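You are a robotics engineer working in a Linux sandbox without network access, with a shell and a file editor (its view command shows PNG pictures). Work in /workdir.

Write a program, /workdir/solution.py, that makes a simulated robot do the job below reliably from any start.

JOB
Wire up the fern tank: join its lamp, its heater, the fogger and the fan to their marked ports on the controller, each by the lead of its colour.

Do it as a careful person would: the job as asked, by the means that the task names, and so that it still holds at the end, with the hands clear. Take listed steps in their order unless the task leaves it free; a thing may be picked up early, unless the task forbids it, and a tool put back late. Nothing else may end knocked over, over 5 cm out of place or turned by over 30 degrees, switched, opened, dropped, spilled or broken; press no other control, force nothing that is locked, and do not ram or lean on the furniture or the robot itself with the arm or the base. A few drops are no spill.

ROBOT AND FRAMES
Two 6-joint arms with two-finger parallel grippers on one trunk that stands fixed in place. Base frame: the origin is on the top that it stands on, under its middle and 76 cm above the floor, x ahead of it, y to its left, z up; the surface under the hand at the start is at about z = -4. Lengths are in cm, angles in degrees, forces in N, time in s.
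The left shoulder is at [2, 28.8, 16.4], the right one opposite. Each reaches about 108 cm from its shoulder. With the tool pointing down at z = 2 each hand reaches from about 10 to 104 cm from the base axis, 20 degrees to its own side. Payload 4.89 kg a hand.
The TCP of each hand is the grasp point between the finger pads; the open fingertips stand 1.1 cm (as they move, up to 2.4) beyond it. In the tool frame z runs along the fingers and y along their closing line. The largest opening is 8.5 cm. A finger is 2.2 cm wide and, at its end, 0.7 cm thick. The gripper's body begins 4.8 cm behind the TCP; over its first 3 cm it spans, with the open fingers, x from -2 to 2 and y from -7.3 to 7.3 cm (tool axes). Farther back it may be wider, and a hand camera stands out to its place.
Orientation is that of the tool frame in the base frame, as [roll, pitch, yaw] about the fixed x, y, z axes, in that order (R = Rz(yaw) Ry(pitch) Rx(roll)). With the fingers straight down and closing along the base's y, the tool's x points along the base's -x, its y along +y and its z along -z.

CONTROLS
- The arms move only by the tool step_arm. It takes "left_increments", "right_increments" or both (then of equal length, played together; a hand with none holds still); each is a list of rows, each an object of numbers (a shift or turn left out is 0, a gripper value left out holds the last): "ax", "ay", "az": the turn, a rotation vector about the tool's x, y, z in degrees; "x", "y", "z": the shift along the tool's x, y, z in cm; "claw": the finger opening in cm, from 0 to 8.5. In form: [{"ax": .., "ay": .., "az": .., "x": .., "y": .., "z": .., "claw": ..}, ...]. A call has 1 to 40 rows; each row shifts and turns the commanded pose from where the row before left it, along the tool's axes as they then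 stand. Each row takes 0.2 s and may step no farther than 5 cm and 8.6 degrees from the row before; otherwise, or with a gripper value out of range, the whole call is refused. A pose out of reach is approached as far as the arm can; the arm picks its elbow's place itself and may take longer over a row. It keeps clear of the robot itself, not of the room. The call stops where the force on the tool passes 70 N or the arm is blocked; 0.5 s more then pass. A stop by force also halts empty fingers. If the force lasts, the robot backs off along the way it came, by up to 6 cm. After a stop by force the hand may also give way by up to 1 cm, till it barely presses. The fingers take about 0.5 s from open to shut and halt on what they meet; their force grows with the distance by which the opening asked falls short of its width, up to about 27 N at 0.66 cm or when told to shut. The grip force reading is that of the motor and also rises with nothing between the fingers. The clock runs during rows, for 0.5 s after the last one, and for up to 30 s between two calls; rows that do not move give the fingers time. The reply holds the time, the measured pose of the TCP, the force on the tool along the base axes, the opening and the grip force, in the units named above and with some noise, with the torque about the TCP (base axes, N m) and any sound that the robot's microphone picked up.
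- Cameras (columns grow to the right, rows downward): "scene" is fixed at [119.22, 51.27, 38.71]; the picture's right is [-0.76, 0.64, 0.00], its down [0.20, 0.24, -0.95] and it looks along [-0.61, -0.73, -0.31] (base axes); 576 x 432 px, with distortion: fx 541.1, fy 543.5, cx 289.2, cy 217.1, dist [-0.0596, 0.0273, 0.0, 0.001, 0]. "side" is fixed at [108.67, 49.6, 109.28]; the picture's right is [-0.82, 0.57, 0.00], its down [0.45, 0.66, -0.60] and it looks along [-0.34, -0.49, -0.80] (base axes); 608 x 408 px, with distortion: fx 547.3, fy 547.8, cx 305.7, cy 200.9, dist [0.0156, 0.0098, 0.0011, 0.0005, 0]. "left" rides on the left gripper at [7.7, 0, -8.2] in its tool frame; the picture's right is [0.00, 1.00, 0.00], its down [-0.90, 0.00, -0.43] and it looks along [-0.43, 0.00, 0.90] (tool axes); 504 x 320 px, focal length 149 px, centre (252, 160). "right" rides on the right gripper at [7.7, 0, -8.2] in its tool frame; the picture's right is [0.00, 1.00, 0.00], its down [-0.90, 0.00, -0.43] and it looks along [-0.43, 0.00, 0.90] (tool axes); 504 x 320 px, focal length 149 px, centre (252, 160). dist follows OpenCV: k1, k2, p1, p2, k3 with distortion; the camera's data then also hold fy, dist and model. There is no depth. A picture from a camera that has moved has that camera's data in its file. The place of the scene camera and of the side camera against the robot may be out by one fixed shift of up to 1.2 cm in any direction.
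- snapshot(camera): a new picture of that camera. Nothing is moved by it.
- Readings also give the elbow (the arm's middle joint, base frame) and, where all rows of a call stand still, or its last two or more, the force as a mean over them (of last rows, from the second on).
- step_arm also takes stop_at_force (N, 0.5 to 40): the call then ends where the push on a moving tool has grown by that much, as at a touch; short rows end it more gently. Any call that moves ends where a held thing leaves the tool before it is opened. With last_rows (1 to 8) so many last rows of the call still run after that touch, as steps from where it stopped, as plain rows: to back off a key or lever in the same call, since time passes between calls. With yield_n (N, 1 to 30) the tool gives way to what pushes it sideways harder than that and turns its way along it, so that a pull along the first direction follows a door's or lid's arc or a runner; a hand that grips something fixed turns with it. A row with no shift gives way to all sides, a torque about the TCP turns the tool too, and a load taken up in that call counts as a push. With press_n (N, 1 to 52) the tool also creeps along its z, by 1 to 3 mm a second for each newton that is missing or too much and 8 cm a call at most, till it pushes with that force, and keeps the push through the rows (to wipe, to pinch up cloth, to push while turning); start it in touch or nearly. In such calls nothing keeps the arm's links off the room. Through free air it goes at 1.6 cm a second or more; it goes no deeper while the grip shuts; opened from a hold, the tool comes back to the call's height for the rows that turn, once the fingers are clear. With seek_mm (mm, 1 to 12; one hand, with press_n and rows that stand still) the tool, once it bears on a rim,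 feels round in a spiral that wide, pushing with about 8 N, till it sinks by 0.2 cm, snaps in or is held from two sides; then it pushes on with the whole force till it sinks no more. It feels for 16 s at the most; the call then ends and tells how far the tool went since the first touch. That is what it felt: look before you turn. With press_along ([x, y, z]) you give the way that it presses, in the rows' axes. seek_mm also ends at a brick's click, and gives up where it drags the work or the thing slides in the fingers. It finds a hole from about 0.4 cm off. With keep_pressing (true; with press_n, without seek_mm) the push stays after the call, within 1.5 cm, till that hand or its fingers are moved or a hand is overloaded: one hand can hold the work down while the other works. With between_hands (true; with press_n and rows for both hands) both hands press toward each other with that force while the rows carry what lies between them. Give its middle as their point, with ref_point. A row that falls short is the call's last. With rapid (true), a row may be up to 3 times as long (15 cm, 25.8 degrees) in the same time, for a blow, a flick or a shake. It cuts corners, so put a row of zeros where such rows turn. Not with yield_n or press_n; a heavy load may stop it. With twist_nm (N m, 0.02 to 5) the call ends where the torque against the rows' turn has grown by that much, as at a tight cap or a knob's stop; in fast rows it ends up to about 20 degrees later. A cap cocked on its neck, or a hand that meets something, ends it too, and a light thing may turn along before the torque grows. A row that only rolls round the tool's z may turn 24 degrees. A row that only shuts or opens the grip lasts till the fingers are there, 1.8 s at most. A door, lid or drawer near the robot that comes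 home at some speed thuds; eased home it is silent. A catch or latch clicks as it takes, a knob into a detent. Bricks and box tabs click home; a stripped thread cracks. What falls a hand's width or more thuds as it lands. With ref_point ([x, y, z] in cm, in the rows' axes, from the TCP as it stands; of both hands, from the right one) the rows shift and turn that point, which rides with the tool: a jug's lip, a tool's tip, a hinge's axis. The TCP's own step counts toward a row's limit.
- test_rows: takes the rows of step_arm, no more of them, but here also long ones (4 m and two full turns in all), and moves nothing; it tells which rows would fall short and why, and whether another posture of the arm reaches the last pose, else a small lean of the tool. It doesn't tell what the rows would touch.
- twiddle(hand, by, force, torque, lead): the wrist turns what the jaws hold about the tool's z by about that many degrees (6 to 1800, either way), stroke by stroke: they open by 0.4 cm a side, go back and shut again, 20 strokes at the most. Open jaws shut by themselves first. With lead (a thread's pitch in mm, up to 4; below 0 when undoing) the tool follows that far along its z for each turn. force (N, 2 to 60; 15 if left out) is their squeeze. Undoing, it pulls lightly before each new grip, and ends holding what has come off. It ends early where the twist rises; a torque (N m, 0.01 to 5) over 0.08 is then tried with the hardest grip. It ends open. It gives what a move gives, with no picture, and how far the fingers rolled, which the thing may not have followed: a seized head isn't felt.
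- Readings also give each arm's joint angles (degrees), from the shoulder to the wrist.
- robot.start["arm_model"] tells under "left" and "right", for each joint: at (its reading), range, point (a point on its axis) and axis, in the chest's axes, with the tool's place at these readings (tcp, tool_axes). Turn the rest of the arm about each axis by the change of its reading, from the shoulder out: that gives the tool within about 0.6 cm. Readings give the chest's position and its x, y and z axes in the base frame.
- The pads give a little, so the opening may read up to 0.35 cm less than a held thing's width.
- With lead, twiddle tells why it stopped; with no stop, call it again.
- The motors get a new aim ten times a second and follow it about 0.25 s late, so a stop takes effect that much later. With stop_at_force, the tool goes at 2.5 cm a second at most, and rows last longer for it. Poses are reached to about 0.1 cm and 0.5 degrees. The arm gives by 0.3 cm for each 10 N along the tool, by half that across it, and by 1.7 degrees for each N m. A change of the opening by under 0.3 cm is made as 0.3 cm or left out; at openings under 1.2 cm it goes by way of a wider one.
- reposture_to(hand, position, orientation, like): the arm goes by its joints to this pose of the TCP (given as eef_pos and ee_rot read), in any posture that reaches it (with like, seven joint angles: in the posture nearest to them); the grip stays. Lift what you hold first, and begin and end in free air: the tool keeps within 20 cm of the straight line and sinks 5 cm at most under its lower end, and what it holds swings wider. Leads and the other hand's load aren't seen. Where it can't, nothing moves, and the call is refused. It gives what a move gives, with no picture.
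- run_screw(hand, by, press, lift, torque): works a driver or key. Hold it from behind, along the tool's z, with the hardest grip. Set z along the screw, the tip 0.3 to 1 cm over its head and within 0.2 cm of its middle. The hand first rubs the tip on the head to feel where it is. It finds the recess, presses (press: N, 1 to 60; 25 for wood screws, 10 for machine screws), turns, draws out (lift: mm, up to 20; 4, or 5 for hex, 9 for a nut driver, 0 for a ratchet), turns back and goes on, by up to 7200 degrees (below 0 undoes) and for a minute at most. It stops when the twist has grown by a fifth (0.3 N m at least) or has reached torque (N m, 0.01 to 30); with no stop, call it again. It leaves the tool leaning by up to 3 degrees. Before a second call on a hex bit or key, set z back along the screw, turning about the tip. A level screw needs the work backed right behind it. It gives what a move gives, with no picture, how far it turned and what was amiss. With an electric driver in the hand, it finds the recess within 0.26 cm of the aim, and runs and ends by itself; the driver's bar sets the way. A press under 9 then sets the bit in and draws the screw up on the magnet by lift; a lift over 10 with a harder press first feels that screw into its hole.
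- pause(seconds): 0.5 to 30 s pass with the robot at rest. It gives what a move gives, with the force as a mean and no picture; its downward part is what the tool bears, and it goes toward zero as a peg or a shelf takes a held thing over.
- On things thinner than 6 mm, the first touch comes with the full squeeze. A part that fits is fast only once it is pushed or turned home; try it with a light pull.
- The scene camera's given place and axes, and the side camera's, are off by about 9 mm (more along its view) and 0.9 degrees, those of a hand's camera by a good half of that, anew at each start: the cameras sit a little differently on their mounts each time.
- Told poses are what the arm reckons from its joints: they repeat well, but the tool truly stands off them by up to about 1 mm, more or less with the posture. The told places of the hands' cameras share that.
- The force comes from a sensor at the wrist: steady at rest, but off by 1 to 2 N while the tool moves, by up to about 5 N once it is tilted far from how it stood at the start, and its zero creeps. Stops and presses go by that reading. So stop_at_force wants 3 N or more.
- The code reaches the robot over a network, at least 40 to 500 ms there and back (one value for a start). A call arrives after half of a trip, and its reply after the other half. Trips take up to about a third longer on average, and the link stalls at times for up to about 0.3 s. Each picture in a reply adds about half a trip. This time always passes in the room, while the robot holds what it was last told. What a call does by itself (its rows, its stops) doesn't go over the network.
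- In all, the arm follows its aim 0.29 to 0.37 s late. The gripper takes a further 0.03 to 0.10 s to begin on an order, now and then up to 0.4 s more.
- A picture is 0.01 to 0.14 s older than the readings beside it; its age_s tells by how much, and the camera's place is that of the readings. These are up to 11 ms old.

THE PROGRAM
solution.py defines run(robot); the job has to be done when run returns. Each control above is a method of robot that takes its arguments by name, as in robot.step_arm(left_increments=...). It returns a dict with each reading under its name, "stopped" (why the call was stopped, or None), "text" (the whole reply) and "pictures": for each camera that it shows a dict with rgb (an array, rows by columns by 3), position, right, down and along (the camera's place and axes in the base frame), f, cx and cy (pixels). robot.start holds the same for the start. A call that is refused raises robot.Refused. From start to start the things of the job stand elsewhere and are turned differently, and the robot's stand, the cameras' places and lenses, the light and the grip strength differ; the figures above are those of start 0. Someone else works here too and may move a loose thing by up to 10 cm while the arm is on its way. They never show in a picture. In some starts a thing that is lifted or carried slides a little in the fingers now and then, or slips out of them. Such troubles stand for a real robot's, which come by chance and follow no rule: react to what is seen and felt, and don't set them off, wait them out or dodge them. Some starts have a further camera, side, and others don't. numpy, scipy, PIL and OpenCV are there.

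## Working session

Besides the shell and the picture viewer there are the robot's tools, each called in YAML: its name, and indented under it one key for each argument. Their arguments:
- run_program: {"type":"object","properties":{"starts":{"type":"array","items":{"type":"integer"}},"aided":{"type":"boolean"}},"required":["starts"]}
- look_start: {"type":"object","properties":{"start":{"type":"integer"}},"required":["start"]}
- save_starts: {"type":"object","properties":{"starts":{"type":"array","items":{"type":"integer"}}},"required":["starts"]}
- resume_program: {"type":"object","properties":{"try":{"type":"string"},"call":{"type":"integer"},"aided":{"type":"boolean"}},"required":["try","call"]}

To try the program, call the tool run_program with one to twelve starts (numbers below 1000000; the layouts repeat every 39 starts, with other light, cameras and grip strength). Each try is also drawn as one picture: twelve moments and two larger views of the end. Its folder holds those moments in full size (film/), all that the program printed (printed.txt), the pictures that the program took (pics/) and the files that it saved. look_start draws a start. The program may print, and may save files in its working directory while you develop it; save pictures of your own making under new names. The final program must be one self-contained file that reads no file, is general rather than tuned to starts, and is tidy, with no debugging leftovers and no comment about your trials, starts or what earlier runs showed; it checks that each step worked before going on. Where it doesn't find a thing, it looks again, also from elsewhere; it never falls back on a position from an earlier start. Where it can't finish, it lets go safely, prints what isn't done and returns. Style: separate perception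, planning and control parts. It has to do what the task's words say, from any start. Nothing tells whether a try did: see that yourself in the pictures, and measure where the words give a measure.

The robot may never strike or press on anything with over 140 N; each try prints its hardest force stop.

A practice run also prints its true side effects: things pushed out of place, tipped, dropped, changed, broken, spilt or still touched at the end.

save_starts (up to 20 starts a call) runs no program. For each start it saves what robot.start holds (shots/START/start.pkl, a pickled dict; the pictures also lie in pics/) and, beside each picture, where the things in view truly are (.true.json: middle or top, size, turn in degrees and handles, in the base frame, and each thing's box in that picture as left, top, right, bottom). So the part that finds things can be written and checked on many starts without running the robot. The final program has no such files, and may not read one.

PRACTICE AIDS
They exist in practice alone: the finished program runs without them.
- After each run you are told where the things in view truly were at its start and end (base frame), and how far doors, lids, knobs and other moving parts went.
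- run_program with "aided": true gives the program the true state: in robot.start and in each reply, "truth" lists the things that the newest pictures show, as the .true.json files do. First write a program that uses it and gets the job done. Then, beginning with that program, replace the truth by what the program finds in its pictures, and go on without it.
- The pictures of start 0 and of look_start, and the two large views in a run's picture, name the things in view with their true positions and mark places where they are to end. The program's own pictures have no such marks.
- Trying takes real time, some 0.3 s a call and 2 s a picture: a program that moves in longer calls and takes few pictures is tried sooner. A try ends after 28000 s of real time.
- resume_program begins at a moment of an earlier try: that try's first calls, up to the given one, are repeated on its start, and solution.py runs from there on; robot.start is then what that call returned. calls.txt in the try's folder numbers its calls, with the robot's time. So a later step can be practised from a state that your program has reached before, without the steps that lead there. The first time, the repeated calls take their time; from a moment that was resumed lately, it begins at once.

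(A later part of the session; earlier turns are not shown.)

run_program:
  starts: [1021,661,662,665,670,674]
  aided: true

```text
start 1021: the program ran to its end; ended at 1230 s after 664 calls; force stops 0; side effects: none; picture: runs/060_start1021/film.png
truly, at the start (base frame, cm): blue lead middle [66.9, -17.7, -2.7]; blue barrel plug middle [93.0, -17.3, -2.3], turned 81.0 degrees; blue barrel plug middle [40.8, -18.0, -2.3], turned -78.0 degrees; yellow lead middle [70.9, -14.2, -2.7]; yellow barrel plug middle [96.9, -13.9, -2.3], turned 85.0 degrees; yellow barrel plug middle [44.8, -14.6, -2.3], turned -78.0 degrees; green lead middle [66.8, -10.8, -2.7]; green barrel plug middle [92.9, -10.5, -2.3], turned 88.0 degrees; green barrel plug middle [40.7, -11.2, -2.3], turned -80.0 degrees; red lead middle [70.7, -7.4, -2.7]; red barrel plug middle [96.8, -7.1, -2.3], turned 87.0 degrees; red barrel plug middle [44.7, -7.8, -2.3], turned -75.0 degrees; airing fan middle [36.5, -27.3, 3.9], turned -179.0 degrees; fogger middle [49.0, -27.1, 6.0], turned -179.0 degrees; climate set board middle [68.9, -18.8, -1.2], turned -179.0 degrees
truly, at the end (base frame, cm): blue lead middle [63.6, -9.1, -1.5]; blue barrel plug middle [79.1, -20.7, 0.4], turned -179.0 degrees; blue barrel plug middle [48.9, -20.9, 0.0], turned -180.0 degrees; yellow lead middle [93.0, -7.0, -2.4]; yellow barrel plug middle [98.3, -17.9, -2.3], turned 108.0 degrees; yellow barrel plug middle [83.6, -20.6, 0.4], turned 172.0 degrees; green lead middle [53.4, -10.1, -1.8]; green barrel plug middle [70.1, -20.7, 0.4], turned -145.0 degrees; green barrel plug middle [36.4, -21.0, 0.0], turned 82.0 degrees; red lead middle [86.5, -6.5, -2.4]; red barrel plug middle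 [93.6, -13.1, -2.3], turned -75.0 degrees; red barrel plug middle [74.6, -20.7, 0.4], turned 72.0 degrees; fern tank middle [99.3, -24.6, 6.5], turned 180.0 degrees; dial middle [125.0, -41.0, 16.8], turned to 0.0 degrees (shut 0.0, open 355.0); kitchen timer middle [125.0, -41.0, 13.7], turned -180.0 degrees; yellow t-shirt middle [93.0, -46.0, -0.8], its own corners (two of the hem, then the upper outer ends) [[92.5, -38.1, -3.9], [93.3, -45.3, -3.9], [83.1, -50.9, -3.9], [100.6, -40.5, -3.9]], the middle of its top edge [90.7, -54.3, -3.5], 20% lying open
truly, parts that move: dial turns from 0 (shut) to 355 (open) degrees: 0 at the start, 0 to 0 on the way, 0 at the end; kitchen scale tare button slides from 0 (shut) to 2 (open) mm: -0 at the start, -0 to -0 on the way, -0 at the end
 FALL #78 lamp
Taking the yellow lead again: the plug has slid in the fingers.
Taking the yellow lead again: the plug could not be taken where it lay.
 DRAG #105
 MOVED #118 aim fern tank 0.5,2.5,0.0,353.0
 ! #118 aim pop  
 MOVED #134 insert fern tank -0.1,-1.0,0.4,0.0
 ! #151 insert thud  
Taking the yellow lead again: the plug needs a better grasp.
Taking the yellow lead again: the plug could not be taken where it lay.
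 DRAG #347
Taking the yellow lead again: the plug needs a better grasp.
Taking the yellow lead again: the plug needs a better grasp.
Taking the yellow lead again: the fingers missed the plug.
 DRAG #400
Taking the yellow lead again: the fingers missed the plug.
 DRAG #414
Taking the yellow lead again: the fingers missed the plug.
 DRAG #428
Taking the yellow lead again: the fingers missed the plug.
 DRAG #458
Taking the yellow lead again: the fingers missed the plug.
 DRAG #472
Taking the yellow lead again: the plug needs a better grasp.
 MOVED #546 insert fern tank -0.3,-0.9,0.2,3.0
 MOVED #547 insert fern tank 0.1,1.5,-0.6,0.0
 MOVED #554 insert fern tank -0.1,-1.1,0.5,1.0
 MOVED #574 insert fern tank -0.1,1.0,-0.5,0.0
 MOVED #581 insert fern tank 0.0,-0.9,0.4,0.0
 MOVED #621 insert fern tank -0.1,-1.1,0.3,0.0
 MOVED #624 insert fern tank 0.1,1.8,-0.7,0.0
 MOVED #631 insert fern tank -0.1,-1.0,0.5,1.0
 MOVED #643 insert fern tank 0.0,1.0,-0.5,0.0
 MOVED #645 insert fern tank -0.1,-1.1,0.5,1.0
 ! #646 insert thud  
 MOVED #647 insert fern tank 0.0,1.1,-0.5,0.0
Not done: no plug in the lamp, the heater.
end 1229.9 s 664 calls; filled 6

start 661: the program ran to its end; ended at 670 s after 356 calls; force stops 0; side effects: none; picture: runs/060_start661/film.png
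truly, at the start (base frame, cm): blue lead middle [65.5, -18.0, -2.7]; blue barrel plug middle [91.6, -18.0, -2.3], turned 41.0 degrees; blue barrel plug middle [39.4, -18.0, -2.3], turned -64.0 degrees; yellow lead middle [69.5, -14.5, -2.7]; yellow barrel plug middle [95.6, -14.6, -2.3], turned 61.0 degrees; yellow barrel plug middle [43.4, -14.6, -2.3], turned -57.0 degrees; green lead middle [65.5, -11.2, -2.7]; green barrel plug middle [91.6, -11.2, -2.3], turned 73.0 degrees; green barrel plug middle [39.4, -11.2, -2.3], turned -41.0 degrees; red lead middle [69.5, -7.8, -2.7]; red barrel plug middle [95.6, -7.8, -2.3], turned 80.0 degrees; red barrel plug middle [43.4, -7.8, -2.3], turned -21.0 degrees; fogger middle [47.7, -26.8, 6.0], turned 178.0 degrees; airing fan middle [35.0, -27.2, 3.9], turned -180.0 degrees; climate set board middle [67.5, -19.2, -1.2], turned -180.0 degrees; controller middle [75.5, -27.2, 0.5], turned -180.0 degrees
truly, at the end (base frame, cm): blue lead middle [62.6, -9.0, -1.5]; blue barrel plug middle [77.7, -20.8, 0.4], turned -180.0 degrees; blue barrel plug middle [47.8, -20.7, 0.0], turned 179.0 degrees; yellow lead middle [88.6, -8.6, 2.9]; yellow barrel plug middle [92.5, -20.7, 13.4], turned -2.0 degrees; yellow barrel plug middle [82.2, -20.8, 0.4], turned 178.0 degrees; green lead middle [52.1, -10.1, -1.7]; green barrel plug middle [68.7, -20.8, 0.4], turned -137.0 degrees; green barrel plug middle [35.0, -20.8, 0.0], turned -107.0 degrees; red lead middle [81.4, -7.9, -1.8]; red barrel plug middle [92.5, -20.7, -0.4], turned -2.0 degrees; red barrel plug middle [73.2, -20.8, 0.4], turned 21.0 degrees; fern tank middle [98.0, -27.2, 6.5], turned 180.0 degrees; dial middle [125.0, -41.0, 16.8], turned to 0.0 degrees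 (shut 0.0, open 355.0); kitchen timer middle [125.0, -41.0, 13.7], turned -180.0 degrees; yellow t-shirt middle [92.9, -46.0, -0.8], its own corners (two of the hem, then the upper outer ends) [[92.5, -38.1, -3.9], [93.3, -45.3, -3.9], [83.1, -50.9, -3.9], [100.6, -40.5, -3.9]], the middle of its top edge [90.7, -54.4, -3.5], 20% lying open
truly, parts that move: kitchen scale tare button slides from 0 (shut) to 2 (open) mm: -0 at the start, -0 to -0 on the way, -0 at the end; dial turns from 0 (shut) to 355 (open) degrees: 0 at the start, 0 to 0 on the way, 0 at the end
 FALL #55 heater
Taking the red lead again: the plug has slid in the fingers.
Taking the red lead again: the plug needs a better grasp.
 FALL #118 lamp
Taking the yellow lead again: the plug has slid in the fingers.
Taking the yellow lead again: the plug could not be taken where it lay.
 DRAG #143
Taking the yellow lead again: the plug needs a better grasp.
Taking the yellow lead again: the plug needs a better grasp.
All four leads are plugged in at both ends.
end 670.2 s 356 calls; filled 8

start 662: the program ran to its end; ended at 940 s after 541 calls; force stops 0; side effects: none; picture: runs/060_start662/film.png
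truly, at the start (base frame, cm): blue lead middle [65.5, -18.0, -2.7]; blue barrel plug middle [91.6, -18.0, -2.3], turned 47.0 degrees; blue barrel plug middle [39.4, -18.0, -2.3], turned -65.0 degrees; yellow lead middle [69.5, -14.5, -2.7]; yellow barrel plug middle [95.6, -14.6, -2.3], turned 63.0 degrees; yellow barrel plug middle [43.4, -14.6, -2.3], turned -59.0 degrees; green lead middle [65.5, -11.2, -2.7]; green barrel plug middle [91.6, -11.2, -2.3], turned 74.0 degrees; green barrel plug middle [39.4, -11.2, -2.3], turned -47.0 degrees; red lead middle [69.5, -7.8, -2.7]; red barrel plug middle [95.6, -7.8, -2.3], turned 80.0 degrees; red barrel plug middle [43.4, -7.8, -2.3], turned -28.0 degrees; fogger middle [47.7, -26.8, 6.0], turned 177.0 degrees; airing fan middle [35.0, -27.2, 3.9], turned -180.0 degrees; climate set board middle [67.5, -19.2, -1.2], turned -180.0 degrees; controller middle [75.5, -27.2, 0.5], turned -180.0 degrees
truly, at the end (base frame, cm): blue lead middle [62.4, -8.9, -1.4]; blue barrel plug middle [77.3, -20.8, 0.4], turned -103.0 degrees; blue barrel plug middle [47.9, -20.7, 0.0], turned 178.0 degrees; yellow lead middle [74.1, -16.2, 0.1]; yellow barrel plug middle [81.8, -20.6, 0.3], turned -178.0 degrees; yellow barrel plug middle [85.6, -15.5, -1.6], turned -47.0 degrees; green lead middle [52.2, -10.1, -1.7]; green barrel plug middle [68.4, -20.8, 0.4], turned -70.0 degrees; green barrel plug middle [35.0, -20.9, 0.0], turned -120.0 degrees; red lead middle [80.8, -7.5, -2.1]; red barrel plug middle [91.2, -20.4, -0.4], turned 1.0 degrees; red barrel plug middle [72.9, -20.7, 0.4], turned 62.0 degrees; fern tank middle [97.4, -26.2, 6.5], turned -174.0 degrees; dial middle [125.0, -41.0, 16.8], turned to 0.0 degrees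 (shut 0.0, open 355.0); kitchen timer middle [125.0, -41.0, 13.7], turned -180.0 degrees; yellow t-shirt middle [92.9, -46.0, -0.8], its own corners (two of the hem, then the upper outer ends) [[92.5, -38.1, -3.9], [93.3, -45.3, -3.9], [83.1, -50.9, -3.9], [100.6, -40.5, -3.9]], the middle of its top edge [90.7, -54.4, -3.5], 20% lying open
truly, parts that move: dial turns from 0 (shut) to 355 (open) degrees: 0 at the start, 0 to 0 on the way, 0 at the end
 FALL #55 heater
Taking the red lead again: the plug has slid in the fingers.
 FALL #99 lamp
 ! #100 insert thud  
Taking the yellow lead again: the plug has slid in the fingers.
Taking the yellow lead again: the fingers missed the plug.
 DRAG #137
Taking the yellow lead again: the plug needs a better grasp.
Taking the yellow lead again: a place is out of reach.
 ! #163   row 7 ( 
Taking the yellow lead again: a place is out of reach.
 ! #176   row 7 ( 
Taking the yellow lead again: the plug needs a better grasp.
 ! #189   row 7 ( 
Taking the yellow lead again: the plug needs a better grasp.
Taking the yellow lead again: no clear path.
 ! #277 pick  row 17  
Taking the yellow lead again: the fingers missed the plug.
 DRAG #290
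Taking the yellow lead again: the fingers missed the plug.
Taking the yellow lead again: the plug needs a better grasp.
 MOVED #366 find fern tank -0.6,1.0,0.0,6.0
 ! #366 find pop, thud  
All four leads are plugged in at both ends.
end 939.5 s 541 calls; filled 8

start 665: the program ran to its end; ended at 684 s after 325 calls; force stops 0; side effects: none; picture: runs/060_start665/film.png
truly, at the start (base frame, cm): blue lead middle [66.7, -17.6, -2.7]; blue barrel plug middle [92.8, -17.2, -2.3], turned 53.0 degrees; blue barrel plug middle [40.6, -17.9, -2.3], turned -66.0 degrees; yellow lead middle [70.7, -14.1, -2.7]; yellow barrel plug middle [96.7, -13.8, -2.3], turned 73.0 degrees; yellow barrel plug middle [44.6, -14.5, -2.3], turned -61.0 degrees; green lead middle [66.6, -10.7, -2.7]; green barrel plug middle [92.7, -10.4, -2.3], turned 84.0 degrees; green barrel plug middle [40.6, -11.1, -2.3], turned -50.0 degrees; red lead middle [70.6, -7.3, -2.7]; red barrel plug middle [96.7, -7.0, -2.3], turned 84.0 degrees; red barrel plug middle [44.5, -7.7, -2.3], turned -27.0 degrees; fogger middle [49.1, -26.6, 6.0], turned 178.0 degrees; airing fan middle [36.3, -27.2, 3.9], turned -179.0 degrees; climate set board middle [68.7, -18.7, -1.2], turned -179.0 degrees; controller middle [76.8, -26.6, 0.5], turned -179.0 degrees
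truly, at the end (base frame, cm): blue lead middle [63.4, -8.5, -1.6]; blue barrel plug middle [79.0, -20.2, 0.4], turned -179.0 degrees; blue barrel plug middle [49.2, -20.2, 0.0], turned -179.0 degrees; yellow lead middle [89.2, -7.5, 3.2]; yellow barrel plug middle [93.8, -20.0, 13.4], turned -179.0 degrees; yellow barrel plug middle [83.5, -20.1, 0.4], turned -178.0 degrees; green lead middle [53.1, -9.9, -1.7]; green barrel plug middle [70.0, -20.4, 0.4], turned -153.0 degrees; green barrel plug middle [36.3, -20.8, 0.0], turned -150.0 degrees; red lead middle [82.2, -7.3, -1.8]; red barrel plug middle [93.8, -20.0, -0.4], turned -2.0 degrees; red barrel plug middle [74.5, -20.3, 0.4], turned 63.0 degrees; fern tank middle [99.4, -26.3, 6.5], turned -179.0 degrees; dial middle [125.0, -41.0, 16.8], turned to 0.0 degrees (shut 0.0, open 355.0); kitchen timer middle [125.0, -41.0, 13.7], turned -180.0 degrees; yellow t-shirt middle [92.9, -46.0, -0.8], its own corners (two of the hem, then the upper outer ends) [[92.5, -38.1, -3.9], [93.3, -45.3, -3.9], [83.1, -50.9, -3.9], [100.6, -40.5, -3.9]], the middle of its top edge [90.7, -54.4, -3.5], 20% lying open
truly, parts that move: dial turns from 0 (shut) to 355 (open) degrees: 0 at the start, 0 to 0 on the way, 0 at the end
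 FALL #74 lamp
 ! #75 insert thud  
Taking the yellow lead again: the plug has slid in the fingers.
Taking the yellow lead again: the plug could not be taken where it lay.
 DRAG #101
Taking the yellow lead again: the plug needs a better grasp.
 FALL #270 fogger
Taking the blue lead again: the plug has slid in the fingers.
All four leads are plugged in at both ends.
end 684.3 s 325 calls; filled 8

start 670: the program ran to its end; ended at 1077 s after 490 calls; force stops 0; side effects: none; picture: runs/060_start670/film.png
truly, at the start (base frame, cm): blue lead middle [66.9, -17.7, -2.7]; blue barrel plug middle [92.9, -17.4, -2.3], turned 59.0 degrees; blue barrel plug middle [40.8, -18.0, -2.3], turned -67.0 degrees; yellow lead middle [70.9, -14.2, -2.7]; yellow barrel plug middle [96.9, -13.9, -2.3], turned 75.0 degrees; yellow barrel plug middle [44.8, -14.6, -2.3], turned -63.0 degrees; green lead middle [66.8, -10.8, -2.7]; green barrel plug middle [92.9, -10.6, -2.3], turned 84.0 degrees; green barrel plug middle [40.7, -11.2, -2.3], turned -55.0 degrees; red lead middle [70.7, -7.4, -2.7]; red barrel plug middle [96.8, -7.1, -2.3], turned 84.0 degrees; red barrel plug middle [44.7, -7.8, -2.3], turned -34.0 degrees; fogger middle [49.2, -26.7, 6.0], turned 178.0 degrees; airing fan middle [36.5, -27.3, 3.9], turned -179.0 degrees; climate set board middle [68.9, -18.9, -1.2], turned -179.0 degrees; controller middle [77.0, -26.8, 0.5], turned -179.0 degrees
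truly, at the end (base frame, cm): blue lead middle [63.8, -8.7, -1.6]; blue barrel plug middle [79.1, -20.4, 0.4], turned -179.0 degrees; blue barrel plug middle [49.2, -20.6, 0.0], turned 179.0 degrees; yellow lead middle [87.7, -8.0, 2.9]; yellow barrel plug middle [93.9, -20.1, 13.5], turned 5.0 degrees; yellow barrel plug middle [83.6, -20.3, 0.4], turned 175.0 degrees; green lead middle [53.2, -10.0, -1.8]; green barrel plug middle [70.1, -20.5, 0.4], turned -136.0 degrees; green barrel plug middle [36.4, -20.9, 0.0], turned 23.0 degrees; red lead middle [86.6, -7.7, -1.8]; red barrel plug middle [93.9, -20.1, -0.4], turned -1.0 degrees; red barrel plug middle [74.6, -20.4, 0.4], turned 63.0 degrees; fern tank middle [99.5, -26.5, 6.5], turned -179.0 degrees; dial middle [125.0, -41.0, 16.8], turned to 0.0 degrees (shut 0.0, open 355.0); kitchen timer middle [125.0, -41.0, 13.7], turned -180.0 degrees; yellow t-shirt middle [92.9, -46.0, -0.8], its own corners (two of the hem, then the upper outer ends) [[92.5, -38.1, -3.9], [93.3, -45.3, -3.9], [83.1, -50.9, -3.9], [100.6, -40.5, -3.9]], the middle of its top edge [90.7, -54.4, -3.5], 20% lying open
truly, parts that move: kitchen scale tare button slides from 0 (shut) to 2 (open) mm: -0 at the start, -0 to -0 on the way, -0 at the end; dial turns from 0 (shut) to 355 (open) degrees: 0 at the start, 0 to 0 on the way, 0 at the end
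 FALL #55 heater
Taking the red lead again: the plug has slid in the fingers.
Taking the red lead again: the plug needs a better grasp.
 FALL #120 lamp
 ! #121 insert thud  
Taking the yellow lead again: the plug has slid in the fingers.
Taking the yellow lead again: the plug could not be taken where it lay.
 DRAG #147
Taking the yellow lead again: the fingers missed the plug.
 DRAG #168
Taking the yellow lead again: the plug could not be taken where it lay.
 DRAG #186
Taking the yellow lead again: the fingers missed the plug.
 DRAG #209
Taking the yellow lead again: the fingers missed the plug.
Taking the yellow lead again: the plug needs a better grasp.
Taking the yellow lead again: the plug could not be taken where it lay.
 ! #416 drag_clear   leant
 ! #417 drag_clear   leant
 ! #418 drag_clear   leant
 DRAG #419
Taking the yellow lead again: the fingers missed the plug.
 DRAG #440
Taking the yellow lead again: the plug needs a better grasp.
 ! #456 lay_down  row 7 ( 
All four leads are plugged in at both ends.
end 1076.8 s 490 calls; filled 8

start 674: the program ran to its end; ended at 766 s after 391 calls; force stops 0; side effects: none; picture: runs/060_start674/film.png
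truly, at the start (base frame, cm): blue lead middle [66.4, -17.0, -2.7]; blue barrel plug middle [92.4, -18.3, -2.3], turned 72.0 degrees; blue barrel plug middle [40.4, -15.8, -2.3], turned -79.0 degrees; yellow lead middle [70.6, -13.8, -2.7]; yellow barrel plug middle [96.6, -15.1, -2.3], turned 77.0 degrees; yellow barrel plug middle [44.5, -12.6, -2.3], turned -78.0 degrees; green lead middle [66.7, -10.2, -2.7]; green barrel plug middle [92.8, -11.5, -2.3], turned 83.0 degrees; green barrel plug middle [40.7, -9.0, -2.3], turned -79.0 degrees; red lead middle [70.9, -7.0, -2.7]; red barrel plug middle [96.9, -8.3, -2.3], turned 82.0 degrees; red barrel plug middle [44.9, -5.8, -2.3], turned -71.0 degrees; fogger middle [48.2, -25.2, 6.0], turned 175.0 degrees; airing fan middle [35.5, -24.7, 3.9], turned 177.0 degrees; climate set board middle [68.3, -18.3, -1.2], turned 177.0 degrees; controller middle [75.9, -26.7, 0.5], turned 177.0 degrees
truly, at the end (base frame, cm): blue lead middle [64.0, -7.9, -1.5]; blue barrel plug middle [78.5, -20.5, 0.4], turned 177.0 degrees; blue barrel plug middle [48.7, -18.9, 0.0], turned 176.0 degrees; yellow lead middle [90.1, -8.8, 2.9]; yellow barrel plug middle [93.3, -21.1, 13.4], turned -5.0 degrees; yellow barrel plug middle [83.0, -20.7, 0.4], turned 173.0 degrees; green lead middle [53.6, -8.4, -1.7]; green barrel plug middle [69.5, -20.0, 0.4], turned -65.0 degrees; green barrel plug middle [35.8, -18.4, 0.0], turned -120.0 degrees; red lead middle [82.5, -7.8, -1.9]; red barrel plug middle [93.3, -21.1, -0.5], turned -8.0 degrees; red barrel plug middle [74.0, -20.3, 0.4], turned 108.0 degrees; fern tank middle [98.5, -27.8, 6.5], turned 177.0 degrees; dial middle [125.0, -41.0, 16.8], turned to 0.0 degrees (shut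 0.0, open 355.0); kitchen timer middle [125.0, -41.0, 13.7], turned -180.0 degrees; yellow t-shirt middle [92.9, -46.0, -0.8], its own corners (two of the hem, then the upper outer ends) [[92.5, -38.1, -3.9], [93.3, -45.3, -3.9], [83.1, -50.9, -3.9], [100.6, -40.5, -3.9]], the middle of its top edge [90.7, -54.4, -3.5], 20% lying open
truly, parts that move: kitchen scale tare button slides from 0 (shut) to 2 (open) mm: -0 at the start, -0 to -0 on the way, -0 at the end; dial turns from 0 (shut) to 355 (open) degrees: 0 at the start, 0 to 0 on the way, 0 at the end
 FALL #55 heater
Taking the red lead again: the plug has slid in the fingers.
Taking the red lead again: the plug needs a better grasp.
 ! #78   row 9 ( leant
Taking the red lead again: the plug needs a better grasp.
 ! #90 lay_down  row 5 ( 
Taking the red lead again: the plug could not be taken where it lay.
 ! #103 drag_clear  row 11  
 DRAG #106
 ! #113 pick  row 18  
 ! #114 pick  row 5 ( 
Taking the red lead again: the fingers missed the plug.
 DRAG #126
 FALL #161 lamp
Taking the yellow lead again: the plug has slid in the fingers.
Taking the yellow lead again: the plug could not be taken where it lay.
 DRAG #188
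 FALL #336 fogger
Taking the blue lead again: the plug has slid in the fingers.
All four leads are plugged in at both ends.
end 766.1 s 391 calls; filled 8
```

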